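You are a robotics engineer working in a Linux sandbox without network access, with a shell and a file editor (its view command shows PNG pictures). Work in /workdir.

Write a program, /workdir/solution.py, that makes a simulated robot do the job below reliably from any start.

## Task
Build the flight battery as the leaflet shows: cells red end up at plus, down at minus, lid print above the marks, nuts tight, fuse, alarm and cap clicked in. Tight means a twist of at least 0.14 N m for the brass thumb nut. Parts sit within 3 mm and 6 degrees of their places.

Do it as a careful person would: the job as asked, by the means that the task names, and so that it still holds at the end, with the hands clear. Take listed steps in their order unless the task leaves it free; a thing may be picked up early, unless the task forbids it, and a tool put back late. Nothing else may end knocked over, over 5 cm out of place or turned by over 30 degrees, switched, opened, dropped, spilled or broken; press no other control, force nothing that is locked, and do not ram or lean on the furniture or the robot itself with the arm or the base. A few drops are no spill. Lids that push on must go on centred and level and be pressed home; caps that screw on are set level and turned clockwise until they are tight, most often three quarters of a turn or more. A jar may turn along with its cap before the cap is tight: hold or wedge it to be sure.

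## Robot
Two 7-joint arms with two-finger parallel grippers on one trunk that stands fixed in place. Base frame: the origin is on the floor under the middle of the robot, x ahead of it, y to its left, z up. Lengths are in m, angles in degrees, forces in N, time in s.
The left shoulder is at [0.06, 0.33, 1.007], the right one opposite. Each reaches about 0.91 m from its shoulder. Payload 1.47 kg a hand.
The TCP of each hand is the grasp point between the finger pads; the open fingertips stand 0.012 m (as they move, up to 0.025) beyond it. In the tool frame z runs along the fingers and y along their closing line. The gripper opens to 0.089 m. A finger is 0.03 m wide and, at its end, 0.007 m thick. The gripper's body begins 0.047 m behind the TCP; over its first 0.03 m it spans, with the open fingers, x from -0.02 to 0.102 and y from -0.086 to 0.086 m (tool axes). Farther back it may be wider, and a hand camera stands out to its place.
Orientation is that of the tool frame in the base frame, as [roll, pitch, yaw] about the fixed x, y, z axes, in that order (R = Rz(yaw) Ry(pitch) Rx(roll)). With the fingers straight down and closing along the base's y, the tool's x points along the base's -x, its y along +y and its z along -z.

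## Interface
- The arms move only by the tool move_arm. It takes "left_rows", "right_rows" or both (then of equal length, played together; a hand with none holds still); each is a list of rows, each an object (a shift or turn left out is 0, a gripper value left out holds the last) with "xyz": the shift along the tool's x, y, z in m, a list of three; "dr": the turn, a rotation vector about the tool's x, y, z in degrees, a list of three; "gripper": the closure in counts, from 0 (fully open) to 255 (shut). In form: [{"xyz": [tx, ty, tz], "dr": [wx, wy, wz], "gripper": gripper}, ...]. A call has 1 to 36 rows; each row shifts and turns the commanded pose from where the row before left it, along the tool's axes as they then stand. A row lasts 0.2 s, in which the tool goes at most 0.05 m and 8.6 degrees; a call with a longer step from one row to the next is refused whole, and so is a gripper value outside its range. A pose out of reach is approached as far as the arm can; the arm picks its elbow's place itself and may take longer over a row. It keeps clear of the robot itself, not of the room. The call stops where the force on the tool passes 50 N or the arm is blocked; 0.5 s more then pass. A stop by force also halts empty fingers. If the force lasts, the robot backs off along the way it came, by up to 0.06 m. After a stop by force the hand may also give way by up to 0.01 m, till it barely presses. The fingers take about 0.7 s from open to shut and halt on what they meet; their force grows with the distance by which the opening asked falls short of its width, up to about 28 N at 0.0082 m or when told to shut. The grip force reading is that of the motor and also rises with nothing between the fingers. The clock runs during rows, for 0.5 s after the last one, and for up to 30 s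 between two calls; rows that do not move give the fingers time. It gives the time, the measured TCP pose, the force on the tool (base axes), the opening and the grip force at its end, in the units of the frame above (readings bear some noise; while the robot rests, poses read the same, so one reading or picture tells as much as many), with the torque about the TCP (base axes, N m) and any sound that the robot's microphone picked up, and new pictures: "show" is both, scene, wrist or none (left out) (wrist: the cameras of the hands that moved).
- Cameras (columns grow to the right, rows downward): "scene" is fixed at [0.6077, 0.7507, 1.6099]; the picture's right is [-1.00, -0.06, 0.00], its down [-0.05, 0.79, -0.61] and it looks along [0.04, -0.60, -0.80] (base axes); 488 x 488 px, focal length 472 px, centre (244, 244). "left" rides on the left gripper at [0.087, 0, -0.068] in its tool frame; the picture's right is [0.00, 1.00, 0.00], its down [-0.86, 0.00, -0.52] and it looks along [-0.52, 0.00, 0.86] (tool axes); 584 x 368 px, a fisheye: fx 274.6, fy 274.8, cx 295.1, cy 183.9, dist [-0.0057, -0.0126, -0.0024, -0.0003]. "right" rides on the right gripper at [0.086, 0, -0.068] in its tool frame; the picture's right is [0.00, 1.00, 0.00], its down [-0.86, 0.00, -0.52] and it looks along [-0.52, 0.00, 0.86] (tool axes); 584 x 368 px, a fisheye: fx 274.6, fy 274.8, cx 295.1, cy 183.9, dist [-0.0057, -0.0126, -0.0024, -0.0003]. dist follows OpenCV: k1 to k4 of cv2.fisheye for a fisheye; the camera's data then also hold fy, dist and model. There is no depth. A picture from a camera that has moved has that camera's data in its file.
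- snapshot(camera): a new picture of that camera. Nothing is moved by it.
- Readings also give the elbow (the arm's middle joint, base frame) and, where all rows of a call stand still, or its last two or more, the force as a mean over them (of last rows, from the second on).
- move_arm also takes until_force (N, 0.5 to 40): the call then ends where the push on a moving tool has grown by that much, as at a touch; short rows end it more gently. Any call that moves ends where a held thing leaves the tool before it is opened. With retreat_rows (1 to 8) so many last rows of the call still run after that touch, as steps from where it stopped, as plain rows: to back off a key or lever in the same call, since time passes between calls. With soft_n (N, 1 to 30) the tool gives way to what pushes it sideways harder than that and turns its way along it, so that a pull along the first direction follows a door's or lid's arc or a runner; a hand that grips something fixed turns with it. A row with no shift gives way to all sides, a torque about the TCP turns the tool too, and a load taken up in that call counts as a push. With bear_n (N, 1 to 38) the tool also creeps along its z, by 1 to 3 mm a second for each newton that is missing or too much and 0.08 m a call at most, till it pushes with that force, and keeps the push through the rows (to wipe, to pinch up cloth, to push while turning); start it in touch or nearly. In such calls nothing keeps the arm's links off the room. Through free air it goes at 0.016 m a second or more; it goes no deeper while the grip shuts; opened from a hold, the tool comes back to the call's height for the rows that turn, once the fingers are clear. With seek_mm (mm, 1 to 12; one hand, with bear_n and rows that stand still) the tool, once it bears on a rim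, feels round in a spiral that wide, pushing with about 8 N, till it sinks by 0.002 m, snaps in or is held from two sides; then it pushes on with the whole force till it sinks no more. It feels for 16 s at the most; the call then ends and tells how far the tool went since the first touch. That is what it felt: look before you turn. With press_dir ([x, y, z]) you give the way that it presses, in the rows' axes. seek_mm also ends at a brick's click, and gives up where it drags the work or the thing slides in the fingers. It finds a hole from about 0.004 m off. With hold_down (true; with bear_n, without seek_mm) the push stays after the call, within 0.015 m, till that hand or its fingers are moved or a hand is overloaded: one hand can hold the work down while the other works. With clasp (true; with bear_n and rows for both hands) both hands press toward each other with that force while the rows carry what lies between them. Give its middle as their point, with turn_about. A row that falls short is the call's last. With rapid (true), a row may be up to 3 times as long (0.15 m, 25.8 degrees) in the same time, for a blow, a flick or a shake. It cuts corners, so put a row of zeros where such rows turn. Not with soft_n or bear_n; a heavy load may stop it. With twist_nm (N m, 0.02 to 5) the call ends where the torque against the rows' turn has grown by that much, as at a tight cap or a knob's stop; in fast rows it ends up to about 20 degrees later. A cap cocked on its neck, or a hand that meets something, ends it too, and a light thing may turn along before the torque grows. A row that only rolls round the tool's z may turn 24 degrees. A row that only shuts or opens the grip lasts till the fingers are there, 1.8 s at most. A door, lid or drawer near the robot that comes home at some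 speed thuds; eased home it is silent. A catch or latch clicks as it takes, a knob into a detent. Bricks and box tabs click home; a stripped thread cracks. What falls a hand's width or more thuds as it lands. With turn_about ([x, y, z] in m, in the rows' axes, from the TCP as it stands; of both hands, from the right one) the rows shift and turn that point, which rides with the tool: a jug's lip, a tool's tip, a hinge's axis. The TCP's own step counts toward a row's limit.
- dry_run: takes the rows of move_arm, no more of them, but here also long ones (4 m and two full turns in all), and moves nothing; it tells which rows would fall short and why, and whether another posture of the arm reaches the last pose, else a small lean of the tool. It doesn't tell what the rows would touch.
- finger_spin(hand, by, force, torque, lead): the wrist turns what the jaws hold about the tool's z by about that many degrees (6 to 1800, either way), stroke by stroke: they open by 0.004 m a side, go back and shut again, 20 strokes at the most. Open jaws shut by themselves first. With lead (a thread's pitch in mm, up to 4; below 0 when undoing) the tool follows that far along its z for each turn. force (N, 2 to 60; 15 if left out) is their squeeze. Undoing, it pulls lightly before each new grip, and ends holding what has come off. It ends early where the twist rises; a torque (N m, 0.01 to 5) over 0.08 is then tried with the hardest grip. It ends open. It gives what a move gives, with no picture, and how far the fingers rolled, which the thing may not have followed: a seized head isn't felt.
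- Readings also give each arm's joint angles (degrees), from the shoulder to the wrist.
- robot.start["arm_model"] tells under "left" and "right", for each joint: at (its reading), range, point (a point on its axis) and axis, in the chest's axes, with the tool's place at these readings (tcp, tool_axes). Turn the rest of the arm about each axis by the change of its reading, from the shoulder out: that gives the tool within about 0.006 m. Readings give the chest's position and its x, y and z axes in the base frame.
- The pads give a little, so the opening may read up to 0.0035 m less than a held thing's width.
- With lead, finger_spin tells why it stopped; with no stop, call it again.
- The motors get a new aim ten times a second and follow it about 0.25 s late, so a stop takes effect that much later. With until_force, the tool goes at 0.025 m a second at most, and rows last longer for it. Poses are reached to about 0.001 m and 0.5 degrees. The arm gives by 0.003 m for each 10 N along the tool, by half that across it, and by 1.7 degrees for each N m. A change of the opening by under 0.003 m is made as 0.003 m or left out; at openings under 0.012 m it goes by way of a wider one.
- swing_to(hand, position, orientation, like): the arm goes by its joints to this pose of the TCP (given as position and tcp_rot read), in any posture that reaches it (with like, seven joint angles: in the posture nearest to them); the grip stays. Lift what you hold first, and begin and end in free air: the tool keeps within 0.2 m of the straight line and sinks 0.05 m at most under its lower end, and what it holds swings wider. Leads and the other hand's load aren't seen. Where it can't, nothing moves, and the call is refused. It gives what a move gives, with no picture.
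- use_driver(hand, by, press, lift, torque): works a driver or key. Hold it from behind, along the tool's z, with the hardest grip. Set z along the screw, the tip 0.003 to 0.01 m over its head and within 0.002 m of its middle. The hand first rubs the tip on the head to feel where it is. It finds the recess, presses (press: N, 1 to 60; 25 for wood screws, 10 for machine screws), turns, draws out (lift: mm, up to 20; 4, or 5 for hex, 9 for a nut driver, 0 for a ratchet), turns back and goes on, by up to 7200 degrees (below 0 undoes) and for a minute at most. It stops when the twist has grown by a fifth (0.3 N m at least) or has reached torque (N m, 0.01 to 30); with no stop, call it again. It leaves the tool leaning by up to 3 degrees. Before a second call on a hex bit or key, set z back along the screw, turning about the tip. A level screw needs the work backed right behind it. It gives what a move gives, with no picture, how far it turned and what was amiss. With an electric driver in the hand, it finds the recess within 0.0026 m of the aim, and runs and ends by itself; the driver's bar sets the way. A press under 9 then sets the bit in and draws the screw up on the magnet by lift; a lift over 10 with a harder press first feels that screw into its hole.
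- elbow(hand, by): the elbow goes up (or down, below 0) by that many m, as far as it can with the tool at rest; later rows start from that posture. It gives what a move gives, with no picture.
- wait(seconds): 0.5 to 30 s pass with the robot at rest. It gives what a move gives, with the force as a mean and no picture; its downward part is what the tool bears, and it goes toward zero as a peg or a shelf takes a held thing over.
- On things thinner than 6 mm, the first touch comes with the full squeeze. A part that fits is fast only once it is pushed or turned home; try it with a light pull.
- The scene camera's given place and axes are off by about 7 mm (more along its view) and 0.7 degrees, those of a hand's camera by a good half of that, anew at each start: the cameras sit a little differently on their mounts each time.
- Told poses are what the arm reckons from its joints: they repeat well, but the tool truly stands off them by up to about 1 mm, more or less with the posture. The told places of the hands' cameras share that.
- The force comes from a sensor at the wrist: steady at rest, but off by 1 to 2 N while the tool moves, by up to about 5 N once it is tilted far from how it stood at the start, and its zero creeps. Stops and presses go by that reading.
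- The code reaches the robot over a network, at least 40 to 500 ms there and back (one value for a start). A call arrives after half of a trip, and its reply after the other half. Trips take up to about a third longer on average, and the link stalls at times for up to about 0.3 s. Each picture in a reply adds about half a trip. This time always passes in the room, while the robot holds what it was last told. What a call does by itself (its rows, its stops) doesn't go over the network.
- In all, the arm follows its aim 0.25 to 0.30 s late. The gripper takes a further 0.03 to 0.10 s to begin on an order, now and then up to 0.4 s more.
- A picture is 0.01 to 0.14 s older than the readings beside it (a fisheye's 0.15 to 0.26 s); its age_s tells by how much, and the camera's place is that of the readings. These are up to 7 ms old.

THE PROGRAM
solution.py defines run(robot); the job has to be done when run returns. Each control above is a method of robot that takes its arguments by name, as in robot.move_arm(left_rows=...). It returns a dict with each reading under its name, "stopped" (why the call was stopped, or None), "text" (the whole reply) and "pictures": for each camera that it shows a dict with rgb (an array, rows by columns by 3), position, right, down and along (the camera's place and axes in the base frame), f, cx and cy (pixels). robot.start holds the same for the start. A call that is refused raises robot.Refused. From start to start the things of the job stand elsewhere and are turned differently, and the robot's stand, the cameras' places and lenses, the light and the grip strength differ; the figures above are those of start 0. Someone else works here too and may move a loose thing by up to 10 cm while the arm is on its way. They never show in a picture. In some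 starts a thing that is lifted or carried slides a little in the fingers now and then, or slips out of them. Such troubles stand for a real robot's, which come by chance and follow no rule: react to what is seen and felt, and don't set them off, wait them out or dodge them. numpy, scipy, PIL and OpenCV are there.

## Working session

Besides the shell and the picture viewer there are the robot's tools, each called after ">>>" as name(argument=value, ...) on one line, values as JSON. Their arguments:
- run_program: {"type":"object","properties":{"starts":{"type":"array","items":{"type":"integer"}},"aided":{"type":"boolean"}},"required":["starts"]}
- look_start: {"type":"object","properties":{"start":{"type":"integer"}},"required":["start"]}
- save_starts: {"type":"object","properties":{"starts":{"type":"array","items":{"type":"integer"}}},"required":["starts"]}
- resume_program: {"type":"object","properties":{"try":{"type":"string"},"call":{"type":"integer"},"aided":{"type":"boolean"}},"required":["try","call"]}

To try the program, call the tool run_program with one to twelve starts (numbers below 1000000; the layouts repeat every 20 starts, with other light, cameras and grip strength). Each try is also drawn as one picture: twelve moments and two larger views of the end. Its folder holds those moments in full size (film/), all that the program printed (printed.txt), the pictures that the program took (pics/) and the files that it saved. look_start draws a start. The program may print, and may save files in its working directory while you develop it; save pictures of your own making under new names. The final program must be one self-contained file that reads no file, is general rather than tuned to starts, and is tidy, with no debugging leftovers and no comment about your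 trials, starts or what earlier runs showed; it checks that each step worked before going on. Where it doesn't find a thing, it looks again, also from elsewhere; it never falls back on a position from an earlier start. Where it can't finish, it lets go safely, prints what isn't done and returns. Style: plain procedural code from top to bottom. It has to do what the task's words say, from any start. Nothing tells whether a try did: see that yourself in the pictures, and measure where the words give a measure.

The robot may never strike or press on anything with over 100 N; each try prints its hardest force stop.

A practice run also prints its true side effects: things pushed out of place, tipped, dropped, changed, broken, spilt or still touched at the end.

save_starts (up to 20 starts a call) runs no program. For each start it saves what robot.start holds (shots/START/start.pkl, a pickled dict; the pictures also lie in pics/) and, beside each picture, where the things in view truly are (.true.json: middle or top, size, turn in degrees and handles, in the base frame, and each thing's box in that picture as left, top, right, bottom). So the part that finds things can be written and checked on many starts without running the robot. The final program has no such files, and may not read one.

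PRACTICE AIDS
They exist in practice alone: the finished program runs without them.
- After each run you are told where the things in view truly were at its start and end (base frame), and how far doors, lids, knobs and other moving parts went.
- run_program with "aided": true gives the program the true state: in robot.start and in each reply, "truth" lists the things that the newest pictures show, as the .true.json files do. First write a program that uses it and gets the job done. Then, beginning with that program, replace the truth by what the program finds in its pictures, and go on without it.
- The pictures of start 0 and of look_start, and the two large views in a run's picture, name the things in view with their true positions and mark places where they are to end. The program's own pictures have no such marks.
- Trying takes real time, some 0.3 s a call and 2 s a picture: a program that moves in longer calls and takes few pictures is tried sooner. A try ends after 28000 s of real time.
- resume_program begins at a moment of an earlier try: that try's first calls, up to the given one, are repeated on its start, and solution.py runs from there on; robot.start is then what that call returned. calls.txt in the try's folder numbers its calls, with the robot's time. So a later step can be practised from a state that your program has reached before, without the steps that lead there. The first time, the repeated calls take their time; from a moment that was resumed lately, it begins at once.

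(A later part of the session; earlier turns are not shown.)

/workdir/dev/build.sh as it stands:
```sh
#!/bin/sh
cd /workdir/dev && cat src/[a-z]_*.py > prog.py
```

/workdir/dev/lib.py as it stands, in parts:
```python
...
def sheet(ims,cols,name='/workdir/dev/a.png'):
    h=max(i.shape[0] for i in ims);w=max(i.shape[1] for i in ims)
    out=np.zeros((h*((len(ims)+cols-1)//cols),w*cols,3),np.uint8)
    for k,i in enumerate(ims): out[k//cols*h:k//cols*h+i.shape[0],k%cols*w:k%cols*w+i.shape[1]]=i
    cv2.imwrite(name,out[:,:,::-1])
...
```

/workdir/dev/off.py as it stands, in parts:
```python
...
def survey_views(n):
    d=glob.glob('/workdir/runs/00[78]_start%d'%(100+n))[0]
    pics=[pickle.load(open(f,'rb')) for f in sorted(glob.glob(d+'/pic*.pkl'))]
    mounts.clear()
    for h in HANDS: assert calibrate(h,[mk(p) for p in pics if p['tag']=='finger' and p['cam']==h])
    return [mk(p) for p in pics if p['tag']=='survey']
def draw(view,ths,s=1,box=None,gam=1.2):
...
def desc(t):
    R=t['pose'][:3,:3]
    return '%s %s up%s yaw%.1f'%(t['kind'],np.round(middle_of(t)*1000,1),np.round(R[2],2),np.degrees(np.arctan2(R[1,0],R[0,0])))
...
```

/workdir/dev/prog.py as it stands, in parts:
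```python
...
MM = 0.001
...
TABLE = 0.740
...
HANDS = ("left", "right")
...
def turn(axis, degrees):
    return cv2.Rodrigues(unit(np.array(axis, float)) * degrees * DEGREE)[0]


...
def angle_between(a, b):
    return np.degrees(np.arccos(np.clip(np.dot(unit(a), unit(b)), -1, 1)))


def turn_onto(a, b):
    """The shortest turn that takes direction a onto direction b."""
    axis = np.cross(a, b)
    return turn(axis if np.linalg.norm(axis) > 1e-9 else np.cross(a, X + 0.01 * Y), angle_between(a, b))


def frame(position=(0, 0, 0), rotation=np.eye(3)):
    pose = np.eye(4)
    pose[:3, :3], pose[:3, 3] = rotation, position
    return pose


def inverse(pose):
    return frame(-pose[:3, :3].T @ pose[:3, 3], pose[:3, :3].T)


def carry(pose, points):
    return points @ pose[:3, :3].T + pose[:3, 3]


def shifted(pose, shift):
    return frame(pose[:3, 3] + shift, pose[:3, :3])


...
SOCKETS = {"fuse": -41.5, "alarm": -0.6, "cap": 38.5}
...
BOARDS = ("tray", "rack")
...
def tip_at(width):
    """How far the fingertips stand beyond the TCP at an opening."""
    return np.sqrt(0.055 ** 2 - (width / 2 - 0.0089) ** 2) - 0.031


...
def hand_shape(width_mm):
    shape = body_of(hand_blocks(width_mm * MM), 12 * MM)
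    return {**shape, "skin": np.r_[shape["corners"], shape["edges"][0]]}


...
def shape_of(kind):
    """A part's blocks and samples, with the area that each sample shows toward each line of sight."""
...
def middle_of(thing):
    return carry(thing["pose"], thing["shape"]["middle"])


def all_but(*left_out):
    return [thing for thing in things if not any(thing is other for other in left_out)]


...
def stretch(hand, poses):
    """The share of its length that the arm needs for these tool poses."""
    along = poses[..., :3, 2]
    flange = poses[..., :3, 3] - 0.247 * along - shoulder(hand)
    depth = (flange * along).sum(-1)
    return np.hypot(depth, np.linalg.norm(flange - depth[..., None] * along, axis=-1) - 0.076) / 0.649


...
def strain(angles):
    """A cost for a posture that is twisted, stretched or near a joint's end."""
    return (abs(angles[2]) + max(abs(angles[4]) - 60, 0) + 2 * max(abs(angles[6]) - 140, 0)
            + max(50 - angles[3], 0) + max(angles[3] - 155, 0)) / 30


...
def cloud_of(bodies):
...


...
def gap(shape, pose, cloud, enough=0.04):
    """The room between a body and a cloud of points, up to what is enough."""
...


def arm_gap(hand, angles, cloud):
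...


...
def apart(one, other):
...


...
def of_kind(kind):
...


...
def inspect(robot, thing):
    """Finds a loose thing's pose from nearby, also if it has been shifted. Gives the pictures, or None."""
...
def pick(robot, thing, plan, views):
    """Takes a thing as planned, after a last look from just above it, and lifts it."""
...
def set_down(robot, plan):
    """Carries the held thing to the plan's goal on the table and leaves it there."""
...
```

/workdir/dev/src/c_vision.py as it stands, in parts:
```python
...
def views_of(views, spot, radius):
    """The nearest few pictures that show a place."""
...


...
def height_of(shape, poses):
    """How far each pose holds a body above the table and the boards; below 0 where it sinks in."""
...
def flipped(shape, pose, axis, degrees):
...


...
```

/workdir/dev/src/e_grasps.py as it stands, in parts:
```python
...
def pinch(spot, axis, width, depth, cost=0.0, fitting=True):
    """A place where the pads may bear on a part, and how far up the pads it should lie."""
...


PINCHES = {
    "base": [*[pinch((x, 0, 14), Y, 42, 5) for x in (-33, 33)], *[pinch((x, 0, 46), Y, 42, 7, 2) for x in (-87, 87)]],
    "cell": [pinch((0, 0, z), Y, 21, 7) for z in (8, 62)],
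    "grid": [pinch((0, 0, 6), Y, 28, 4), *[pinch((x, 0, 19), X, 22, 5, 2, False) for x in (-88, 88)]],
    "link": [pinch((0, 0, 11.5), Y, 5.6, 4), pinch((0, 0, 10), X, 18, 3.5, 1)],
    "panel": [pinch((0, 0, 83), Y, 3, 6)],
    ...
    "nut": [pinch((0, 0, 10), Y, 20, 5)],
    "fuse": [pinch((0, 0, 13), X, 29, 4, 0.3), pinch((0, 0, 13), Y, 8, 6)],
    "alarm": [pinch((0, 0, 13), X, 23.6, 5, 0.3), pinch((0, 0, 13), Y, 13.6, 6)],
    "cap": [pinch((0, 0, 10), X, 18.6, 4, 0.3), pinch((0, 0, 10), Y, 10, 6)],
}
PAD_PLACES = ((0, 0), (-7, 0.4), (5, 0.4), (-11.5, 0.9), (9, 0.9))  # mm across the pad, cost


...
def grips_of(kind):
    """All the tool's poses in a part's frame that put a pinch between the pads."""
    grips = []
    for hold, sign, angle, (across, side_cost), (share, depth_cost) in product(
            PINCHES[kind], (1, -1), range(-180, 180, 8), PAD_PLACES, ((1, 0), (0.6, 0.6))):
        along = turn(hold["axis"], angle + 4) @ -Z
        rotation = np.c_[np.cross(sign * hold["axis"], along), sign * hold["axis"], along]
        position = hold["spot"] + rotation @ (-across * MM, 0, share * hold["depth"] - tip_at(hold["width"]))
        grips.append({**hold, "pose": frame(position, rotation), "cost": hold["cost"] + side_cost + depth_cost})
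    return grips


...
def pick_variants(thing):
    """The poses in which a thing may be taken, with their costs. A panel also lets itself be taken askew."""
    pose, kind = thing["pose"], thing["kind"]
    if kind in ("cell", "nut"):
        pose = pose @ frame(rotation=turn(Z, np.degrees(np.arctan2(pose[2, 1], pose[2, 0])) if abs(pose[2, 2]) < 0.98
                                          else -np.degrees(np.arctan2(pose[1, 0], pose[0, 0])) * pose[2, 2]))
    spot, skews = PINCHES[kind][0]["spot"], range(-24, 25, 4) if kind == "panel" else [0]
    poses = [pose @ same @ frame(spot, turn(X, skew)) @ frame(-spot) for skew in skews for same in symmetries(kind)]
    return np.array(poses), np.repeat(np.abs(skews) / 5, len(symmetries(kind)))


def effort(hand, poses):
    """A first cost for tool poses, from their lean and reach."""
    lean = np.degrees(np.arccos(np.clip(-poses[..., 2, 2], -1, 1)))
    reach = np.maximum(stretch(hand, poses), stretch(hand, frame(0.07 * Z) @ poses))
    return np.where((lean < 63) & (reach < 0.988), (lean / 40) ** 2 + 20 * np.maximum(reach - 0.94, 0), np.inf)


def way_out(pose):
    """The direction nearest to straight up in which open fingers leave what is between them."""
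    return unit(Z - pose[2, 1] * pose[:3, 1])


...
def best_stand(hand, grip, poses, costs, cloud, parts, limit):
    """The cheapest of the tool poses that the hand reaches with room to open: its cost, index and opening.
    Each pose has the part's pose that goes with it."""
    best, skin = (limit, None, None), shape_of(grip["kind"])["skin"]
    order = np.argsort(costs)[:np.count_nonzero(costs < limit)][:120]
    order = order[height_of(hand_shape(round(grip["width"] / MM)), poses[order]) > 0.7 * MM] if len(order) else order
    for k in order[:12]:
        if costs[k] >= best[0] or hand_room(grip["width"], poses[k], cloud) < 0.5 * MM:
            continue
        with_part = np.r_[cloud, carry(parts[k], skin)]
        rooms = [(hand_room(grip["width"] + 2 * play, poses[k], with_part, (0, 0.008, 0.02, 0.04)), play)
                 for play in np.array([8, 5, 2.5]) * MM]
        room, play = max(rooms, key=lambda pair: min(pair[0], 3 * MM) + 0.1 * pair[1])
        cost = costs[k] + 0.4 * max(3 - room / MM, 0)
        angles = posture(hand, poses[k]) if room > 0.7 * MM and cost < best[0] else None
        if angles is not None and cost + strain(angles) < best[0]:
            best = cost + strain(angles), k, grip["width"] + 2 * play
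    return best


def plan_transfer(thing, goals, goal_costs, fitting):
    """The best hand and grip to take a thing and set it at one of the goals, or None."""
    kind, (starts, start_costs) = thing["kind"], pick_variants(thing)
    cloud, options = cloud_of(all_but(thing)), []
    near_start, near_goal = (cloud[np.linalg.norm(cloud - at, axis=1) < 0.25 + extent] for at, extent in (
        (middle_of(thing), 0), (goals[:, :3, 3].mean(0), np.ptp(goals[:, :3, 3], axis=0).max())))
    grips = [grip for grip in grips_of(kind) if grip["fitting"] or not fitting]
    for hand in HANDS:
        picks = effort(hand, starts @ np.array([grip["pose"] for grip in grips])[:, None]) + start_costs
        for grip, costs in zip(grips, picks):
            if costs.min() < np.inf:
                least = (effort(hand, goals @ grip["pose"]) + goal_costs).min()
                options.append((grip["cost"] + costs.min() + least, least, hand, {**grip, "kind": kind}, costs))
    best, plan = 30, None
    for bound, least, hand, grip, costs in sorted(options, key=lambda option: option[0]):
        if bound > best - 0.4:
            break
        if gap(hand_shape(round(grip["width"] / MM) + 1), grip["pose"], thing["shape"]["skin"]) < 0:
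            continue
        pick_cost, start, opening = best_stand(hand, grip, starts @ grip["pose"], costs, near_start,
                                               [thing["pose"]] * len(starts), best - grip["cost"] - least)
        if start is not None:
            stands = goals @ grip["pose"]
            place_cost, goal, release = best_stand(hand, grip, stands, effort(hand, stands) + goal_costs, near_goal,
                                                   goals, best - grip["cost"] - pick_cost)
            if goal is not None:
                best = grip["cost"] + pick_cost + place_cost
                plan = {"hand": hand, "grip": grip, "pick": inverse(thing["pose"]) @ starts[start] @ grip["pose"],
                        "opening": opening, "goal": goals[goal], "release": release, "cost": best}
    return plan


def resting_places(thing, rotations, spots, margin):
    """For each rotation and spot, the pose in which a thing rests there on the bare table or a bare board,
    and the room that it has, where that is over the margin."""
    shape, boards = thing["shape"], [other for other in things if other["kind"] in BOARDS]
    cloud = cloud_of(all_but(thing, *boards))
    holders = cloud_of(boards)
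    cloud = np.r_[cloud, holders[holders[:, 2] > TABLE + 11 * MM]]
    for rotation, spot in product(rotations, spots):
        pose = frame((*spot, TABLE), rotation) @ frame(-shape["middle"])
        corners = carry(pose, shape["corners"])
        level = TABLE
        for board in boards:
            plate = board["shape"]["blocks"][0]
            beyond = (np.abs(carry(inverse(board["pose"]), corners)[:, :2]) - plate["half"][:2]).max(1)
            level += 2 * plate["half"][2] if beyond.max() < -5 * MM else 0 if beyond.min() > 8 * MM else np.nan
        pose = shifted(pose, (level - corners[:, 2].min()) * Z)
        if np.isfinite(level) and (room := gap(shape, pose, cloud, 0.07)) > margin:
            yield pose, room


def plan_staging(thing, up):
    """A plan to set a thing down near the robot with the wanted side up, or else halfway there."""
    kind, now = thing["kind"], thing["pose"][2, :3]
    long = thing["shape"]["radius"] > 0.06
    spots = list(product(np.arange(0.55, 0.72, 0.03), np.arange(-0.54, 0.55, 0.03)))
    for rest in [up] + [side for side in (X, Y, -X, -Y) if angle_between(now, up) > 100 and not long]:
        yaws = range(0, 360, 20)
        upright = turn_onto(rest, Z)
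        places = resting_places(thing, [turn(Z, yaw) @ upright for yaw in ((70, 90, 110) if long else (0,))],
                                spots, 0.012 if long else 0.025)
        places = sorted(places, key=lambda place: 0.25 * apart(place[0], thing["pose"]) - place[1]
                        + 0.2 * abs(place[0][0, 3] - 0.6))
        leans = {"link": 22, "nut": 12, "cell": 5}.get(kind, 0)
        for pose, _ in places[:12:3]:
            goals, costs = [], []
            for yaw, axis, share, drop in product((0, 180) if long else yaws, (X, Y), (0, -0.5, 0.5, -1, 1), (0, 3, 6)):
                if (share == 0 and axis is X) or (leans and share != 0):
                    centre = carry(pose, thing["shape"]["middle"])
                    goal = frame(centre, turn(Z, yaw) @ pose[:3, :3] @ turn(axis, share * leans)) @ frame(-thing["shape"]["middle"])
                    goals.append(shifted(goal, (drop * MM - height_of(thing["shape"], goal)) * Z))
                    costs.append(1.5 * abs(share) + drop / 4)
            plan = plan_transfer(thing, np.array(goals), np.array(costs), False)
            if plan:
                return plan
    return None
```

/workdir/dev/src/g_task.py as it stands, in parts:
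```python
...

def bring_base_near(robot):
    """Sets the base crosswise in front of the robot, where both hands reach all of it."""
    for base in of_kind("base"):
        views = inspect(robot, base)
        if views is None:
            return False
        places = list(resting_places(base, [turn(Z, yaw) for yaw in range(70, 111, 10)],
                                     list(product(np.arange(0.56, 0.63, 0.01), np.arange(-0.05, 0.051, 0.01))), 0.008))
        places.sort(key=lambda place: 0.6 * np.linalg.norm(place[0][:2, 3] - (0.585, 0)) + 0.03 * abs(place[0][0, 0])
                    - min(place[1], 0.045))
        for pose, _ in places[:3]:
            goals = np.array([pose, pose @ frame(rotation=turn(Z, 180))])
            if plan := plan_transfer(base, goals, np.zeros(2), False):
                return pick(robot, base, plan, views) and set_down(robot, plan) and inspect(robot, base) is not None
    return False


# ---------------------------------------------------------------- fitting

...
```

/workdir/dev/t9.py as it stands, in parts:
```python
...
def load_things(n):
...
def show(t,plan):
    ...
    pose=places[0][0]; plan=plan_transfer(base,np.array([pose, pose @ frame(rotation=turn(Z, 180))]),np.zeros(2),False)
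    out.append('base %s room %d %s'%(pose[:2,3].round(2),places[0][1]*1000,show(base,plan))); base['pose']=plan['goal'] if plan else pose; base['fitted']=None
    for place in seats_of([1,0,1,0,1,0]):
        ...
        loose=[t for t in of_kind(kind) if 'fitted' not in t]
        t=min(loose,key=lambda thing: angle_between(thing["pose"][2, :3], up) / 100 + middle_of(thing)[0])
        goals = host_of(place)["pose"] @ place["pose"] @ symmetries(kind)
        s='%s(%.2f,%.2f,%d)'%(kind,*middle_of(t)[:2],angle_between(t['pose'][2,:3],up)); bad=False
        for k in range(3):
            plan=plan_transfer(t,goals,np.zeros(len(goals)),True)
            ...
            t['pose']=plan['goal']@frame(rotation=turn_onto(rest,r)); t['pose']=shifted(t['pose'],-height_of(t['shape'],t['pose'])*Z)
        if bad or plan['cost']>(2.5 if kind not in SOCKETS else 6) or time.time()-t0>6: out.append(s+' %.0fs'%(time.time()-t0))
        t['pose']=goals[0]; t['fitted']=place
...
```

```bash
cd /workdir/dev; python - <<'E'
s=open('src/e_grasps.py').read()
s=s.replace('''PAD_PLACES = ((0, 0), (-7, 0.4), (5, 0.4), (-11.5, 0.9), (9, 0.9))  # mm across the pad, cost
''','''# Where on the pad a pinch may lie: mm across it, the share of the pinch's depth, and a cost.
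PAD_PLACES = [*[(across, share, abs(across + 1) / 12 + 1.5 * (1 - share))
                for across in (-11.5, -7, 0, 5, 9) for share in (1, 0.6)],
              (-13.5, 0.6, 2), (11, 0.6, 2), (-14.5, 0.35, 2.8), (12, 0.35, 2.8)]
''')
s=s.replace('''    for hold, sign, angle, (across, side_cost), (share, depth_cost) in product(
            PINCHES[kind], (1, -1), range(-180, 180, 8), PAD_PLACES, ((1, 0), (0.6, 0.6))):
        along = turn(hold["axis"], angle + 4) @ -Z''','''    for hold, sign, angle, (across, share, cost) in product(PINCHES[kind], (1, -1), range(0, 360, 6), PAD_PLACES):
        along = turn(hold["axis"], angle) @ -Z''')
s=s.replace('hold["cost"] + side_cost + depth_cost','hold["cost"] + cost')
s=s.replace('''    spot, skews =''','''    elif kind == "panel" and pose[2, 2] < 0:
        pose = flipped(thing["shape"], pose, X, 180)
    spot, skews =''')
open('src/e_grasps.py','w').write(s)
E
./build.sh; sed -i 's/t=min(loose,key=lambda thing: angle_between(thing\["pose"\]\[2, :3\], up) \/ 100 + middle_of(thing)\[0\])/t=min(loose,key=lambda thing: angle_between(thing["pose"][2, :3], up) \/ 100 + middle_of(thing)[0])/' t9.py; (python t9.py 'range(0,10)' > cache/a.txt & python t9.py 'range(10,20)' > cache/b.txt; wait); cat cache/a.txt cache/b.txt | grep -v "panel.* l c[0-4]" | cut -c1-150
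```

```text
0 16s base [0.6 0. ] room 43 l c0.7 Y lean 0>0 open 8/8
   lid(0.86,-0.31,4) STAGE r c6.1 X lean 26>30 open 3/3 r c0.1 Y lean 0>0 open 8/8 1s
   nut(0.55,-0.42,104) STAGE r c1.1 Y lean 14>12 open 3/8 r c6.4 Y lean 61>30 open 3/8 8s
   fuse(0.65,-0.38,89) STAGE NONE 1s
   alarm(0.68,-0.23,87) STAGE NONE 1s
   cap(0.67,-0.28,90) l c6.7 X lean 54>36 open 8/8 2s
1 11s base [0.6  0.02] room 44 l c0.6 Y lean 5>6 open 8/8
   grid(0.78,0.01,0) STAGE l c3.4 X lean 17>17 open 8/8 l c0.9 Y lean 6>6 open 8/8 1s
   lid(0.85,-0.28,2) STAGE r c5.3 X lean 25>23 open 3/3 r c0.1 Y lean 0>0 open 8/8 1s
   fuse(0.62,-0.32,90) STAGE NONE 1s
   alarm(0.73,-0.12,98) STAGE NONE 0s
2 21s base [0.58 0.01] room 39 l c0.6 Y lean 5>6 open 8/8
   link(0.85,-0.28,2) r c3.7 Y lean 31>30 open 8/8 1s
   lid(0.80,-0.25,0) STAGE r c4.6 X lean 18>17 open 3/3 r c0.1 Y lean 0>0 open 8/8 0s
   nut(0.50,-0.25,152) STAGE r c3.5 Y lean 2>60 open 8/8 STAGE r c5.7 Y lean 18>60 open 8/8 r c0.1 Y lean 0>0 open 8/8 10s
   fuse(0.65,-0.30,89) r c6.0 X lean 47>42 open 8/8 0s
   alarm(0.63,-0.08,88) STAGE NONE 3s
3 22s base [0.59 0.  ] room 12 r c1.8 Y lean 11>12 open 8/8
   grid(0.79,-0.36,1) STAGE r c2.7 X lean 10>11 open 8/8 r c0.1 Y lean 0>0 open 8/8 1s
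   link(0.55,-0.05,0) l c3.7 X lean 29>30 open 3/3 5s
   lid(0.85,-0.35,1) STAGE r c5.4 X lean 25>23 open 3/3 r c0.1 Y lean 0>0 open 8/8 1s
   nut(0.53,-0.26,152) STAGE r c3.3 Y lean 2>60 open 8/8 STAGE r c5.7 Y lean 18>60 open 8/8 r c0.1 Y lean 0>0 open 8/8 10s
   cap(0.65,-0.34,83) STAGE NONE 0s
4 10s base [0.56 0.02] room 45 l c1.2 Y lean 0>0 open 8/8
   grid(0.71,-0.28,15) STAGE r c2.4 X lean 21>5 open 8/8 r c0.1 Y lean 0>0 open 8/8 1s
   link(0.84,0.10,2) l c3.2 Y lean 32>30 open 8/8 1s
   lid(0.83,-0.24,0) r c2.7 Y lean 30>30 open 8/8 0s
   fuse(0.64,-0.30,90) STAGE NONE 1s
   alarm(0.61,-0.10,93) STAGE NONE 2s
5 22s base [ 0.58 -0.01] room 28 r c0.9 Y lean 0>0 open 8/8
   panel(0.85,0.33,0) l c6.2 Y lean 23>0 open 8/3 1s
   lid(0.90,-0.26,3) STAGE r c5.4 Y lean 38>42 open 8/8 r c0.1 Y lean 0>0 open 8/8 1s
   nut(0.53,-0.24,150) STAGE r c3.5 Y lean 6>54 open 8/8 STAGE r c6.5 Y lean 24>60 open 3/8 r c0.1 Y lean 6>6 open 5/8 11s
   alarm(0.66,-0.12,119) STAGE r c5.2 X lean 24>54 open 8/8 l c5.0 X lean 53>36 open 8/3 3s
   cap(0.71,-0.22,88) STAGE NONE 0s
6 6s base [0.6  0.01] room 36 l c0.6 Y lean 5>6 open 8/8
   lid(0.90,-0.33,2) r c3.7 Y lean 33>36 open 8/8 0s
   fuse(0.60,-0.44,90) r c6.9 X lean 36>54 open 8/8 0s
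7 22s base [0.56 0.03] room 10 l c0.6 Y lean 6>6 open 8/8
   cell(0.57,0.41,89) l c7.7 Y lean 41>48 open 8/5 2s
   link(0.55,-0.10,111) STAGE NONE 11s
   panel(0.86,0.32,0) l c6.4 Y lean 23>0 open 8/3 0s
   lid(0.82,-0.20,0) STAGE r c5.0 X lean 24>23 open 3/3 l c0.6 Y lean 6>6 open 8/8 1s
   alarm(0.61,-0.11,91) STAGE NONE 1s
   cap(0.66,-0.24,88) STAGE NONE 2s
8 20s base [0.56 0.02] room 42 l c0.6 Y lean 5>6 open 8/8
   panel(0.85,0.39,178) l c6.1 Y lean 23>0 open 8/3 0s
   lid(0.90,-0.22,2) r c4.2 Y lean 39>42 open 8/8 0s
   nut(0.61,-0.07,151) STAGE r c4.8 Y lean 14>60 open 3/8 STAGE NONE 13s
   fuse(0.65,-0.29,111) STAGE r c3.1 X lean 13>24 open 8/8 r c5.5 X lean 53>36 open 8/8 3s
   cap(0.65,-0.16,87) STAGE NONE 1s
9 17s base [0.61 0.  ] room 41 l c0.7 Y lean 0>0 open 8/8
   link(0.62,-0.43,98) STAGE r c8.4 X lean 62>14 open 8/8 r c0.4 Y lean 0>0 open 8/8 2s
   panel(0.84,0.33,1) l c5.6 Y lean 18>0 open 8/3 0s
   nut(0.52,-0.05,83) l c6.3 Y lean 53>30 open 8/8 8s
   fuse(0.56,-0.34,91) r c6.3 X lean 55>36 open 8/8 1s
   cap(0.61,-0.23,87) STAGE r c7.7 X lean 33>53 open 8/8 r c0.1 Y lean 6>6 open 8/8 1s
10 12s base [0.58 0.  ] room 39 l c1.3 Y lean 0>0 open 8/8
   link(0.85,-0.03,1) r c5.8 X lean 43>42 open 8/3 1s
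   link(0.89,-0.25,1) r c4.5 Y lean 42>42 open 8/8 0s
   panel(0.84,0.27,2) l c5.4 Y lean 24>18 open 8/3 1s
   lid(0.77,-0.25,0) STAGE r c4.1 X lean 5>5 open 3/3 r c0.1 Y lean 0>0 open 8/8 1s
   fuse(0.63,-0.35,90) STAGE r c8.0 X lean 30>59 open 8/8 r c0.1 Y lean 0>0 open 8/8 1s
   alarm(0.65,-0.13,90) STAGE NONE 1s
11 14s base [ 0.59 -0.05] room 11 r c1.5 Y lean 11>12 open 8/8
   grid(0.77,-0.29,1) STAGE r c2.5 X lean 4>5 open 8/8 r c0.1 Y lean 0>0 open 8/8 1s
   lid(0.89,-0.34,1) STAGE r c6.9 X lean 37>36 open 3/3 r c0.1 Y lean 0>0 open 8/8 0s
   nut(0.51,-0.39,93) STAGE r c7.1 Y lean 21>60 open 8/8 r c0.1 Y lean 0>0 open 8/8 6s
   fuse(0.62,-0.36,91) STAGE NONE 1s
   alarm(0.65,-0.15,62) r c7.2 X lean 62>0 open 3/5 1sTraceback (most recent call last):
  File "/workdir/dev/t9.py", line 17, in <module>
    pose=places[0][0]; plan=plan_transfer(base,np.array([pose, pose @ frame(rotation=turn(Z, 180))]),np.zeros(2),False)
         ~~~~~~^^^
IndexError: list index out of range
```

```bash
cd /workdir/dev; python - <<'E'
s=open('src/e_grasps.py').read()
s=s.replace("np.where((lean < 63) & (reach < 0.988), (lean / 40) ** 2 +","np.where((lean < 93) & (reach < 0.988), (lean / 40) ** 1.5 +")
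s=s.replace("if angles is not None and cost + strain(angles) < best[0]:","if angles is not None and cost + strain(angles) < best[0] and arm_gap(hand, angles, cloud) > 0.01:")
a=s.index('def plan_staging')
s=s[:a]+'''def staging_goals(thing, pose, up):
    """Ways to let go of a thing so that it comes to rest in about this pose, with their costs. Where the side
    that should be up is not, it points at the robot: only so can a leaning hand take it from that side."""
    shape, goals, costs = thing["shape"], [], []
    lean = {"link": 22, "nut": 12, "cell": 5}.get(thing["kind"], 0)
    leans = [(X, 0)] + list(product((X, Y), (-lean / 2, lean / 2, -lean, lean) if lean else ()))
    for yaw, (axis, angle) in product(range(0, 360, 180 if shape["radius"] > 0.06 else 20), leans):
        rotation = turn(Z, yaw) @ pose[:3, :3]
        if (rotation @ up)[2] > 0.9 or (rotation @ up)[0] < -0.7:
            goal = frame(carry(pose, shape["middle"]), rotation @ turn(axis, angle)) @ frame(-shape["middle"])
            goals += [shifted(goal, (drop * MM - height_of(shape, goal)) * Z) for drop in (0, 3, 6)]
            costs += [1.5 * abs(angle) / max(lean, 1) + drop / 4 for drop in (0, 3, 6)]
    return np.array(goals), np.array(costs)


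def plan_staging(thing, up, avoid=None):
    """A plan to set a thing down near the robot with the wanted side up, or else on its side."""
    now, long = thing["pose"][2, :3], thing["shape"]["radius"] > 0.06
    spots = [spot for spot in product(np.arange(0.55, 0.72, 0.03), np.arange(-0.54, 0.55, 0.03))
             if avoid is None or np.linalg.norm(spot - avoid[:2]) > 0.17]
    for rest in [up] + sorted([] if long or angle_between(now, up) < 40 else [Y, -Y], key=lambda side: -side @ now):
        rotations = [turn(Z, yaw) @ turn_onto(rest, Z) for yaw in ((70, 90, 110) if long else (0,))]
        places = sorted(resting_places(thing, rotations, spots, 0.012 if long else 0.025, all_but(thing)),
                        key=lambda place: 0.25 * apart(place[0], thing["pose"]) + 0.2 * abs(place[0][0, 3] - 0.6) - place[1])
        for pose, _ in places[:12:4]:
            if plan := plan_transfer(thing, *staging_goals(thing, pose, up), False):
                return plan
    return None
'''
s=s.replace('''def resting_places(thing, rotations, spots, margin):''','''def resting_places(thing, rotations, spots, margin, others):''')
s=s.replace('''    shape, boards = thing["shape"], [other for other in things if other["kind"] in BOARDS]
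    cloud = cloud_of(all_but(thing, *boards))
    holders = cloud_of(boards)
    cloud = np.r_[cloud, holders[holders[:, 2] > TABLE + 11 * MM]]
''','''    shape, boards = thing["shape"], [other for other in others if other["kind"] in BOARDS]
    holders = cloud_of(boards)
    cloud = np.r_[cloud_of(other for other in others if other["kind"] not in BOARDS),
                  holders[holders[:, 2] > TABLE + 11 * MM]]
''')
open('src/e_grasps.py','w').write(s)
s=open('src/g_task.py').read()
a=s.index('def bring_base_near'); b=s.index('# ---------------------------------------------------------------- fitting')
s=s[:a]+'''def is_small(thing):
    return thing["shape"]["radius"] < 0.06


def site_for(base):
    """The best pose for the base, crosswise in front of the robot where both hands reach all of it,
    and the small parts that lie in the way there."""
    small = [thing for thing in things if is_small(thing)]
    places = resting_places(base, [turn(Z, yaw) for yaw in range(50, 131, 10)],
                            list(product(np.arange(0.56, 0.65, 0.015), np.arange(-0.09, 0.091, 0.015))),
                            0.008, all_but(base, *small))
    best, site = np.inf, (None, [])
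    for pose, room in places:
        cost = np.linalg.norm(pose[:2, 3] - (0.585, 0)) + 0.08 * abs(pose[0, 0]) - min(room, 0.04)
        if cost < best:
            rooms = [gap(base["shape"], pose, cloud_of([thing]), 0.05) for thing in small]
            cost += sum(0.06 if room < 0.028 else 0.05 - room for room in rooms)
            if cost < best:
                best, site = cost, (pose, [thing for thing, room in zip(small, rooms) if room < 0.028])
    return site


def bring_base_near(robot):
    for base in of_kind("base"):
        pose, in_the_way = site_for(base)
        for thing in in_the_way:
            views = inspect(robot, thing)
            plan = views and plan_staging(thing, Z, pose[:3, 3])
            if not (plan and pick(robot, thing, plan, views) and set_down(robot, plan)):
                return False
        views = inspect(robot, base)
        plan = views and plan_transfer(base, np.array([pose, pose @ frame(rotation=turn(Z, 180))]), np.zeros(2), False)
        return bool(plan and pick(robot, base, plan, views) and set_down(robot, plan) and inspect(robot, base))
    return False


'''+s[b:]
open('src/g_task.py','w').write(s)
s=open('t9.py').read()
a=s.index('    places = list('); b=s.index('plan=plan_transfer(base')
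s=s[:a]+'''    pose,way=site_for(base)
    for t in way:
        plan=plan_staging(t,Z,pose[:3,3]); out.append('clear %s %s'%(t['kind'],show(t,plan))); t['pose']=plan['goal'] if plan else frame()
    '''+s[b:]
s=s.replace("'base %s room %d %s'%(pose[:2,3].round(2),places[0][1]*1000,show(base,plan))","'base %s yaw %d %s'%(pose[:2,3].round(2),np.degrees(np.arctan2(pose[1,0],pose[0,0])),show(base,plan))")
s=s.replace("if bad or plan['cost']>(2.5 if kind not in SOCKETS else 6) or time.time()-t0>6:","if not plan or kind in SOCKETS or (bad and kind in('link','cell')) or time.time()-t0>15:")
open('t9.py','w').write(s)
E
./build.sh; (python t9.py 'range(0,10)' > cache/a.txt & python t9.py 'range(10,20)' > cache/b.txt; wait); cat cache/a.txt cache/b.txt | sed 's/ open//g; s/ lean//g' | cut -c1-150
```

```text
0 66s base [0.61 0.  ] yaw 89 l c0.7 Y 0>0 8/8
   nut(0.55,-0.42,104) STAGE NONE 48s
   fuse(0.65,-0.38,89) r c8.2 X 0>89 8/8 2s
   alarm(0.68,-0.23,87) r c6.6 X 4>84 8/3 4s
   cap(0.67,-0.28,90) l c6.5 X 54>36 8/8 6s
1 38s base [0.59 0.02] yaw 89 l c0.6 Y 5>6 8/8
   fuse(0.62,-0.32,90) STAGE r c2.5 X 0>0 3/8 r c5.6 X 53>36 8/8 9s
   alarm(0.73,-0.12,98) STAGE r c2.9 X 2>6 8/8 r c5.9 X 6>83 8/3 5s
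   cap(0.68,-0.27,83) r c4.5 X 47>36 8/8 1s
2 61s base [0.56 0.03] yaw 79 l c0.6 Y 5>6 8/8
   nut(0.50,-0.25,152) STAGE NONE 49s
   fuse(0.65,-0.30,89) r c5.9 X 53>36 8/8 1s
   alarm(0.63,-0.08,88) r c6.1 X 2>89 8/3 2s
   cap(0.65,-0.24,91) r c5.1 X 61>30 8/8 3s
3 51s clear link r c0.1 Y 0>0 8/8
   base [0.56 0.  ] yaw 89 r c2.0 Y 11>12 8/8
   nut(0.53,-0.26,152) STAGE NONE 39s
   fuse(0.69,-0.41,89) r c4.9 X 53>36 8/8 1s
   alarm(0.63,-0.17,85) r c4.6 X 49>36 8/3 2s
   cap(0.65,-0.34,83) r c9.1 X 16>89 3/8 2s
4 32s base [0.58 0.02] yaw 59 l c1.3 Y 0>0 8/8
   fuse(0.64,-0.30,90) STAGE NONE 11s
   alarm(0.61,-0.10,93) STAGE r c1.1 X 2>6 5/8 r c5.1 X 6>83 8/3 12s
   cap(0.61,-0.15,91) r c5.5 X 55>36 3/8 2s
5 81s base [ 0.61 -0.02] yaw 79 r c0.9 Y 0>0 8/8
   nut(0.53,-0.24,150) STAGE NONE 63s
   fuse(0.65,-0.40,89) r c5.6 X 53>36 8/8 1s
   alarm(0.66,-0.12,119) STAGE NONE 8s
   cap(0.71,-0.22,88) r c7.6 X 4>84 8/3 3s
6 11s base [0.59 0.05] yaw 89 l c0.6 Y 5>6 8/8
   fuse(0.60,-0.44,90) r c7.6 X 36>54 8/8 2s
   alarm(0.65,-0.28,91) r c4.7 X 55>36 8/3 1s
   cap(0.73,-0.34,88) r c5.7 X 59>30 8/8 3s
7 53s base [0.56 0.05] yaw 49 l c0.6 Y 6>6 8/8
   link(0.55,-0.10,111) STAGE r c5.5 X 6>13 8/8 STAGE l c2.0 X 0>0 8/8 STAGE l c2.0 X 0>0 8/8 36s
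   fuse(0.73,-0.31,89) r c5.3 X 53>36 8/8 1s
   alarm(0.61,-0.11,91) r c5.4 X 7>84 8/3 3s
   cap(0.66,-0.24,88) r c5.7 X 4>83 8/3 3s
8 37s base [0.56 0.02] yaw 69 l c0.6 Y 5>6 8/8
   nut(0.61,-0.07,151) STAGE NONE 25s
   fuse(0.65,-0.29,111) STAGE r c3.3 X 13>24 8/8 r c5.3 X 53>36 8/8 6s
   alarm(0.48,0.32,1) l c0.1 Y 1>0 8/8 0s
   cap(0.65,-0.16,87) r c8.0 X 3>90 8/8 1s
9 21s base [0.62 0.  ] yaw 89 l c0.7 Y 0>0 8/8
   link(0.62,-0.43,98) STAGE r c8.0 X 62>13 8/8 r c0.7 Y 0>0 8/8 3s
   fuse(0.56,-0.34,91) r c6.0 X 55>36 8/8 1s
   alarm(0.56,-0.16,72) l c3.9 X 39>36 3/3 2s
   cap(0.61,-0.23,87) r c8.1 X 3>84 8/3 4s
10 20s base [0.58 0.  ] yaw 89 l c1.3 Y 0>0 8/8
   fuse(0.63,-0.35,90) r c9.0 X 1>89 8/8 2s
   alarm(0.65,-0.13,90) STAGE NONE 5s
   cap(0.64,-0.26,87) r c5.3 X 57>30 8/8 3s
11 27s clear alarm r c3.0 X 32>29 3/8
   base [ 0.64 -0.04] yaw 89 r c1.2 Y 5>6 8/8
   fuse(0.62,-0.36,91) STAGE NONE 10s
   alarm(0.70,-0.21,0) r c0.1 Y 0>0 8/8 0s
   cap(0.65,-0.29,3) r c0.1 Y 3>0 8/8 0s
12 17s base [0.59 0.09] yaw 129 l c1.0 Y 6>6 8/8
   fuse(0.60,-0.30,88) l c5.9 X 52>36 8/8 2s
   alarm(0.67,-0.09,88) l c5.3 X 11>77 8/3 3s
   cap(0.61,-0.12,90) l c5.4 X 54>36 3/8 3s
13 27s base [0.61 0.02] yaw 89 l c0.6 Y 5>6 8/8
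   fuse(0.68,-0.25,92) r c5.8 X 56>36 8/8 1s
   alarm(0.68,-0.16,91) STAGE NONE 16s
   cap(0.66,-0.20,90) r c9.0 X 2>89 3/3 4s
14 18s base [0.58 0.02] yaw 89 l c0.6 Y 5>6 8/8
   fuse(0.61,-0.29,90) STAGE r c7.4 X 30>59 8/8 r c0.1 Y 0>0 8/8 3s
   alarm(0.61,-0.14,89) r c8.0 X 5>83 3/3 4s
   cap(0.61,-0.25,90) l c5.3 X 60>30 8/8 4s
15 32s base [0.59 0.03] yaw 89 r c0.6 Y 5>6 8/8
   cell(0.51,0.33,90) l c6.7 Y 15>89 3/3 20s
   fuse(0.66,-0.37,89) r c5.1 X 53>36 8/8 1s
   alarm(0.71,-0.25,87) r c4.9 X 51>36 8/3 1s
   cap(0.60,-0.32,88) r c5.3 X 52>36 8/8 2s
16 22s base [0.59 0.  ] yaw 89 r c0.6 Y 5>6 8/8
   fuse(0.70,-0.54,92) r c6.4 X 56>36 8/8 1s
   alarm(0.76,-0.16,90) r c6.2 X 12>78 8/3 5s
   cap(0.61,-0.33,91) STAGE NONE 7s
17 13s base [0.61 0.  ] yaw 89 r c0.6 Y 5>6 8/8
   fuse(0.71,-0.35,92) r c6.2 X 62>30 8/8 1s
   alarm(0.70,-0.19,90) r c5.3 X 60>30 8/3 3s
   cap(0.60,-0.22,89) r c7.3 X 5>83 8/3 4s
18 67s clear link r c0.1 Y 0>0 8/8
   base [0.58 0.  ] yaw 59 l c0.6 Y 6>6 8/8
   nut(0.50,-0.21,178) STAGE NONE 50s
   nut(0.60,-0.12,179) STAGE NONE 8s
   fuse(0.67,-0.37,90) r c6.1 X 3>90 8/5 1s
   alarm(0.68,-0.24,90) r c4.8 X 48>42 8/3 2s
   cap(0.65,-0.28,5) r c0.1 Y 5>0 8/8 0s
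19 60s base [0.59 0.  ] yaw 89 r c0.6 Y 5>6 8/8
   nut(0.55,-0.19,176) STAGE NONE 42s
   fuse(0.66,-0.41,90) r c7.7 X 0>89 5/5 2s
   alarm(0.65,-0.19,88) r c9.2 X 2>89 8/3 1s
   cap(0.70,-0.31,89) r c8.1 X 5>84 8/3 3s
```

```bash
cd /workdir/dev; cat > t10.py <<'E'
from t9 import *
ims=[]
for n,kind in [(4,'fuse'),(5,'alarm'),(10,'alarm'),(11,'fuse'),(13,'alarm'),(16,'cap')]:
    V=survey_views(n); load_things(n); t=of_kind(kind)[0]
    v=views_of(V,middle_of(t),0.02)[0]
    print(n,desc(t),[(o['kind'],round(gap(t['shape'],t['pose'],cloud_of([o]))*1000,1)) for o in all_but(t) if gap(t['shape'],t['pose'],cloud_of([o]))<0.02], height_of(t['shape'],t['pose'])*1000)
    ims.append(draw(v,things,4,(middle_of(t),40),1.5))
lib.sheet(ims,3)
E
python t10.py
```

```text
4 fuse [ 643.6 -304.5  751.9] up[ 0.01 -1.   -0.01] yaw179.1 [('tray', np.float64(0.2))] 0.05585108988415827
5 alarm [ 660.8 -121.2  752.1] up[-0.05  0.87 -0.49] yaw178.3 [('tray', np.float64(1.3))] -0.316041230474684
10 alarm [ 652.9 -126.1  751. ] up[ 0.4  -0.92 -0.01] yaw-73.7 [('tray', np.float64(-0.4))] -0.011201940502192365
11 fuse [ 622.9 -356.5  751.6] up[ 0.01  1.   -0.02] yaw19.8 [('tray', np.float64(0.0)), ('nut', np.float64(13.7))] -0.14661565537976012
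13 alarm [ 681.2 -164.6  755.2] up[-0.02  1.   -0.02] yaw175.9 [('tray', np.float64(0.2)), ('cap', np.float64(11.6))] 0.04553901724480697
16 cap [ 608.8 -329.7  753.4] up[ 0.11  0.99 -0.02] yaw-6.6 [('tray', np.float64(0.3))] -0.17511153201209967
```

View /workdir/dev/a.png

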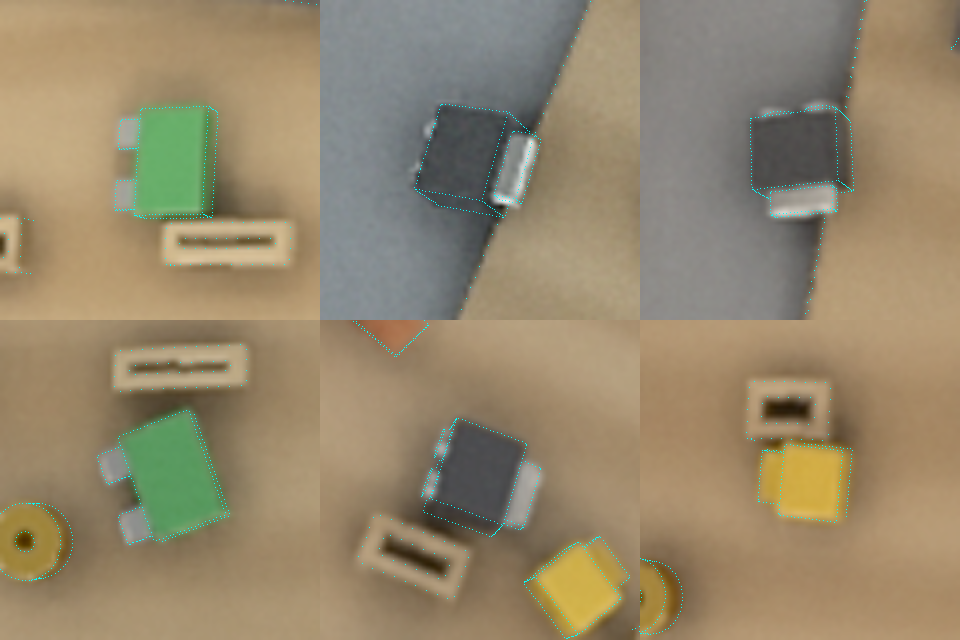

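```bash
cd /workdir/dev; python - <<'E'
s=open('src/e_grasps.py').read()
s=s.replace('''pinch((0, 0, 13), Y, 8, 6)]''','''pinch((0, 0, 13), Y, 8, 6), pinch((0, 0, 6.2), Z, 27.6, 3, 2, False)]''')
s=s.replace('''pinch((0, 0, 13), Y, 13.6, 6)]''','''pinch((0, 0, 13), Y, 13.6, 6), pinch((0, 0, 7.6), Z, 27.6, 4, 2, False)]''')
s=s.replace('''pinch((0, 0, 10), Y, 10, 6)]''','''pinch((0, 0, 10), Y, 10, 6), pinch((0, 0, 4.5), Z, 23, 3.5, 2, False)]''')
s=s.replace('''pinch((0, 0, 10), X, 18, 3.5, 1)]''','''pinch((0, 0, 10), X, 18, 3.5, 1), pinch((0, 0, 0.6), X, 42, 4, 3, False)]''')
s=s.replace('along = turn(hold["axis"], angle) @ -Z','along = turn(hold["axis"], angle) @ (Y if hold["axis"] is Z else -Z)')
s=s.replace('''        grips.append({**hold, "pose": frame(position, rotation), "cost": hold["cost"] + cost})
''','''        pose = frame(position, rotation)
        if gap(hand_shape(round(hold["width"] / MM) + 1), pose, shape_of(kind)["skin"], MM) > 0:
            grips.append({**hold, "kind": kind, "pose": pose, "cost": hold["cost"] + cost})
''')
a=s.index('def effort'); b=s.index('def way_out')
s=s[:a]+'''def effort(hand, poses, width):
    """A first cost for tool poses, from their lean and reach; endless where a corner would be in the table."""
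    tip = tip_at(width) / MM
    corners = np.array([(-15.5, 0, tip), (12.2, 0, tip), (15, 0, tip - 1.2), (118, 0, -56), (-63, 0, -78)]) * MM
    usable = ((poses[..., 2, :3] @ corners.T).min(-1) + poses[..., 2, 3] > TABLE) & (poses[..., 2, 2] < 0.05)
    costs, poses = np.full(usable.shape, np.inf), poses[usable]
    lean = np.degrees(np.arccos(np.clip(-poses[:, 2, 2], -1, 1)))
    reach = np.maximum(stretch(hand, poses), stretch(hand, frame(0.07 * Z) @ poses))
    costs[usable] = np.where(reach < 0.988, (lean / 40) ** 1.5 + 20 * np.maximum(reach - 0.94, 0), np.inf)
    return costs


'''+s[b:]
a=s.index('def plan_transfer'); b=s.index('def resting_places')
s=s[:a]+'''def plan_transfer(thing, goals, goal_costs, fitting):
    """The best hand and grip to take a thing and set it at one of the goals, or None."""
    starts, start_costs = pick_variants(thing)
    cloud, options = cloud_of(all_but(thing)), []
    for hand, grip in product(HANDS, grips_of(thing["kind"])):
        costs = effort(hand, starts @ grip["pose"], grip["width"]) + start_costs
        if costs.min() < np.inf and (grip["fitting"] or not fitting):
            least = (effort(hand, goals @ grip["pose"], grip["width"]) + goal_costs).min()
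            options.append((grip["cost"] + costs.min() + least, least, hand, grip, costs))
    best, plan = 40, None
    for bound, least, hand, grip, costs in sorted(options, key=lambda option: option[0]):
        if bound > best - 0.4:
            break
        pick_cost, start, opening = best_stand(hand, grip, starts @ grip["pose"], costs, cloud,
                                               [thing["pose"]] * len(starts), best - grip["cost"] - least)
        if start is not None:
            stands = goals @ grip["pose"]
            place_cost, goal, release = best_stand(hand, grip, stands, effort(hand, stands, grip["width"]) + goal_costs,
                                                   cloud, goals, best - grip["cost"] - pick_cost)
            if goal is not None:
                best = grip["cost"] + pick_cost + place_cost
                plan = {"hand": hand, "grip": grip, "pick": inverse(thing["pose"]) @ starts[start] @ grip["pose"],
                        "opening": opening, "goal": goals[goal], "release": release, "cost": best}
    return plan


'''+s[b:]
a=s.index('def staging_goals')
s=s[:a]+'''def staging_goals(thing, pose, up):
    """Ways to let go of a thing so that it comes to rest as in this pose, turned any way, with their costs.
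    A side that should be up and is not had best point at the robot: a leaning hand can take it from there."""
    shape, goals, costs = thing["shape"], [], []
    middle = frame(carry(pose, shape["middle"]))
    turns = np.array([middle @ frame(rotation=turn(Z, yaw)) @ inverse(middle)
                      for yaw in range(0, 360, 180 if shape["radius"] > 0.06 else 20)])
    lean = {"link": 22, "nut": 12, "cell": 5}.get(thing["kind"], 0) * (pose[2, :3] @ up > 0.9)
    for axis, angle in [(X, 0), *product((X, Y), (-lean / 2, lean / 2, -lean, lean) if lean else ())]:
        leaning = flipped(shape, pose, axis, angle)
        for drop in (0, 3, 6):
            poses = turns @ shifted(leaning, (drop * MM - height_of(shape, leaning)) * Z)
            ups = poses[:, :3, :3] @ up
            goals += list(poses)
            costs += list(np.where(ups[:, 2] > 0.9, 1.5 * abs(angle) / max(lean, 1), 10 + 6 * (ups[:, 0] > -0.7)) + drop / 4)
    return goals, costs


def plan_staging(thing, up, avoid=None):
    """A plan to set a thing down near the robot with the wanted side up, or else on its side."""
    long, goals, costs = thing["shape"]["radius"] > 0.06, [], []
    spots = [spot for spot in product(np.arange(0.55, 0.72, 0.03), np.arange(-0.54, 0.55, 0.03))
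             if avoid is None or np.linalg.norm(spot - avoid[:2]) > 0.17]
    for rest in [up] if long or thing["pose"][2, :3] @ up > 0.8 else [up, Y, -Y]:
        rotations = [turn(Z, yaw) @ turn_onto(rest, Z) for yaw in ((70, 90, 110) if long else (0,))]
        places = sorted(resting_places(thing, rotations, spots, 0.012 if long else 0.025, all_but(thing)),
                        key=lambda place: 0.2 * apart(place[0], thing["pose"]) + 0.3 * abs(place[0][0, 3] - 0.57) - place[1])
        for pose, _ in places[:10:5]:
            more_goals, more_costs = staging_goals(thing, pose, up)
            goals, costs = goals + more_goals, costs + more_costs
    return plan_transfer(thing, np.array(goals), np.array(costs), False) if goals else None
'''
open('src/e_grasps.py','w').write(s)
s=open('t9.py').read()
s=s.replace("if not plan or kind in SOCKETS or (bad and kind in('link','cell')) or time.time()-t0>15:","if not plan or plan['cost']>7 or (bad and kind not in('lid','grid')) or time.time()-t0>10:").replace("for k in range(3)","for k in range(4)")
open('t9.py','w').write(s)
E
./build.sh; (python t9.py 'range(0,10)' > cache/a.txt & python t9.py 'range(10,20)' > cache/b.txt; wait); cat cache/a.txt cache/b.txt | sed 's/ open//g; s/ lean//g; s/ 8\/8//g' | cut -c1-150
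```

```text
0 58s base [0.61 0.  ] yaw 89 l c0.7 Y 0>0
   nut(0.55,-0.42,104) STAGE NONE 14s
   fuse(0.65,-0.38,89) r c8.2 X 0>89 5s
1 50s base [0.59 0.02] yaw 89 l c0.6 Y 5>6
   grid(0.78,0.01,0) STAGE l c8.0 X 11>11 l c0.7 Y 0>0 3/8 18s
   fuse(0.62,-0.32,90) STAGE r c12.5 X 0>0 3/8 l c6.1 X 59>30 11s
   alarm(0.73,-0.12,98) STAGE r c12.0 X 9>18 r c4.5 X 59>30 8/3 4s
2 32s base [0.56 0.03] yaw 79 l c0.6 Y 5>6
   nut(0.50,-0.25,152) STAGE NONE 18s
3 42s clear link r c0.1 Y 0>0
   base [0.56 0.  ] yaw 89 r c2.0 Y 11>12
   nut(0.53,-0.26,152) STAGE NONE 24s
   cap(0.65,-0.34,83) r c9.1 X 16>89 3/8 3s
4 34s base [0.58 0.02] yaw 59 l c1.3 Y 0>0
   fuse(0.64,-0.30,90) STAGE r c13.0 Z 0>0 r c5.4 X 53>36 8s
   alarm(0.61,-0.10,93) STAGE r c11.1 X 2>6 5/8 r c5.5 X 0>89 5/3 12s
5 54s base [ 0.61 -0.02] yaw 79 r c0.9 Y 0>0
   nut(0.53,-0.24,150) STAGE NONE 33s
   alarm(0.66,-0.12,119) STAGE r c24.0 X 36>65 r c5.0 X 60>30 8/3 6s
   cap(0.71,-0.22,88) r c7.6 X 4>84 8/3 4s
6 20s base [0.59 0.05] yaw 89 l c0.6 Y 5>6
   fuse(0.60,-0.44,90) r c7.6 X 36>54 2s
7 28s base [0.56 0.05] yaw 49 l c0.6 Y 6>6
   cell(0.57,0.41,89) l c7.6 Y 41>48 8/5 4s
   link(0.55,-0.10,111) STAGE r c14.1 X 6>18 STAGE r c12.2 X 12>12 r c7.0 X 0>89 8/3 5s
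8 40s base [0.56 0.02] yaw 69 l c0.6 Y 5>6
   nut(0.61,-0.07,151) STAGE NONE 20s
   fuse(0.65,-0.29,111) STAGE r c13.3 X 13>24 r c5.9 X 0>89 8/5 11s
   cap(0.65,-0.16,87) r c8.0 X 3>90 1s
9 25s base [0.62 0.  ] yaw 89 l c0.7 Y 0>0
   link(0.62,-0.43,98) STAGE r c8.0 X 62>14 r c0.7 Y 0>0 3s
   cap(0.61,-0.23,87) r c8.1 X 3>84 8/3 5s
10 48s base [0.58 0.  ] yaw 89 l c1.3 Y 0>0
   fuse(0.63,-0.35,90) r c9.0 X 1>89 4s
   alarm(0.65,-0.13,90) STAGE r c13.5 Z 5>18 r c4.5 X 59>30 8/3 12s
11 38s clear alarm r c3.0 X 32>29 3/8
   base [ 0.64 -0.04] yaw 89 r c1.2 Y 5>6
   fuse(0.62,-0.36,91) STAGE r c14.0 Z 1>0 8/3 r c7.9 X 0>89 11s
12 24s base [0.59 0.09] yaw 129 l c1.0 Y 6>6
13 27s base [0.61 0.02] yaw 89 l c0.6 Y 5>6
   alarm(0.68,-0.16,91) STAGE r c12.6 Z 1>0 3/8 r c5.9 X 6>83 8/3 14s
   cap(0.66,-0.20,90) r c9.0 X 2>89 3/3 3s
14 24s base [0.58 0.02] yaw 89 l c0.6 Y 5>6
   fuse(0.61,-0.29,90) STAGE r c7.4 X 30>59 r c0.1 Y 0>0 6s
   alarm(0.61,-0.14,89) r c8.0 X 5>83 3/3 5s
15 31s base [0.59 0.03] yaw 89 r c0.6 Y 5>6
   cell(0.51,0.33,90) l c6.7 Y 15>89 3/3 13s
16 35s base [0.59 0.  ] yaw 89 r c0.6 Y 5>6
   cap(0.61,-0.33,91) STAGE r c13.2 Z 1>6 l c6.6 X 59>30 12s
17 17s base [0.61 0.  ] yaw 89 r c0.6 Y 5>6
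   cap(0.60,-0.22,89) r c7.3 X 5>83 8/3 4s
18 69s clear link l c0.1 Y 0>0
   base [0.58 0.  ] yaw 59 l c0.6 Y 6>6
   nut(0.50,-0.21,178) STAGE NONE 50s
   nut(0.60,-0.12,179) STAGE NONE 3s
19 58s base [0.59 0.  ] yaw 89 r c0.6 Y 5>6
   cell(0.62,0.44,90) l c8.1 Y 42>48 8/5 5s
   nut(0.55,-0.19,176) STAGE NONE 37s
   fuse(0.66,-0.41,90) r c7.7 X 0>89 5/5 2s
   alarm(0.65,-0.19,88) r c9.2 X 2>89 8/3 2s
   cap(0.70,-0.31,89) r c8.1 X 5>84 8/3 4s
```

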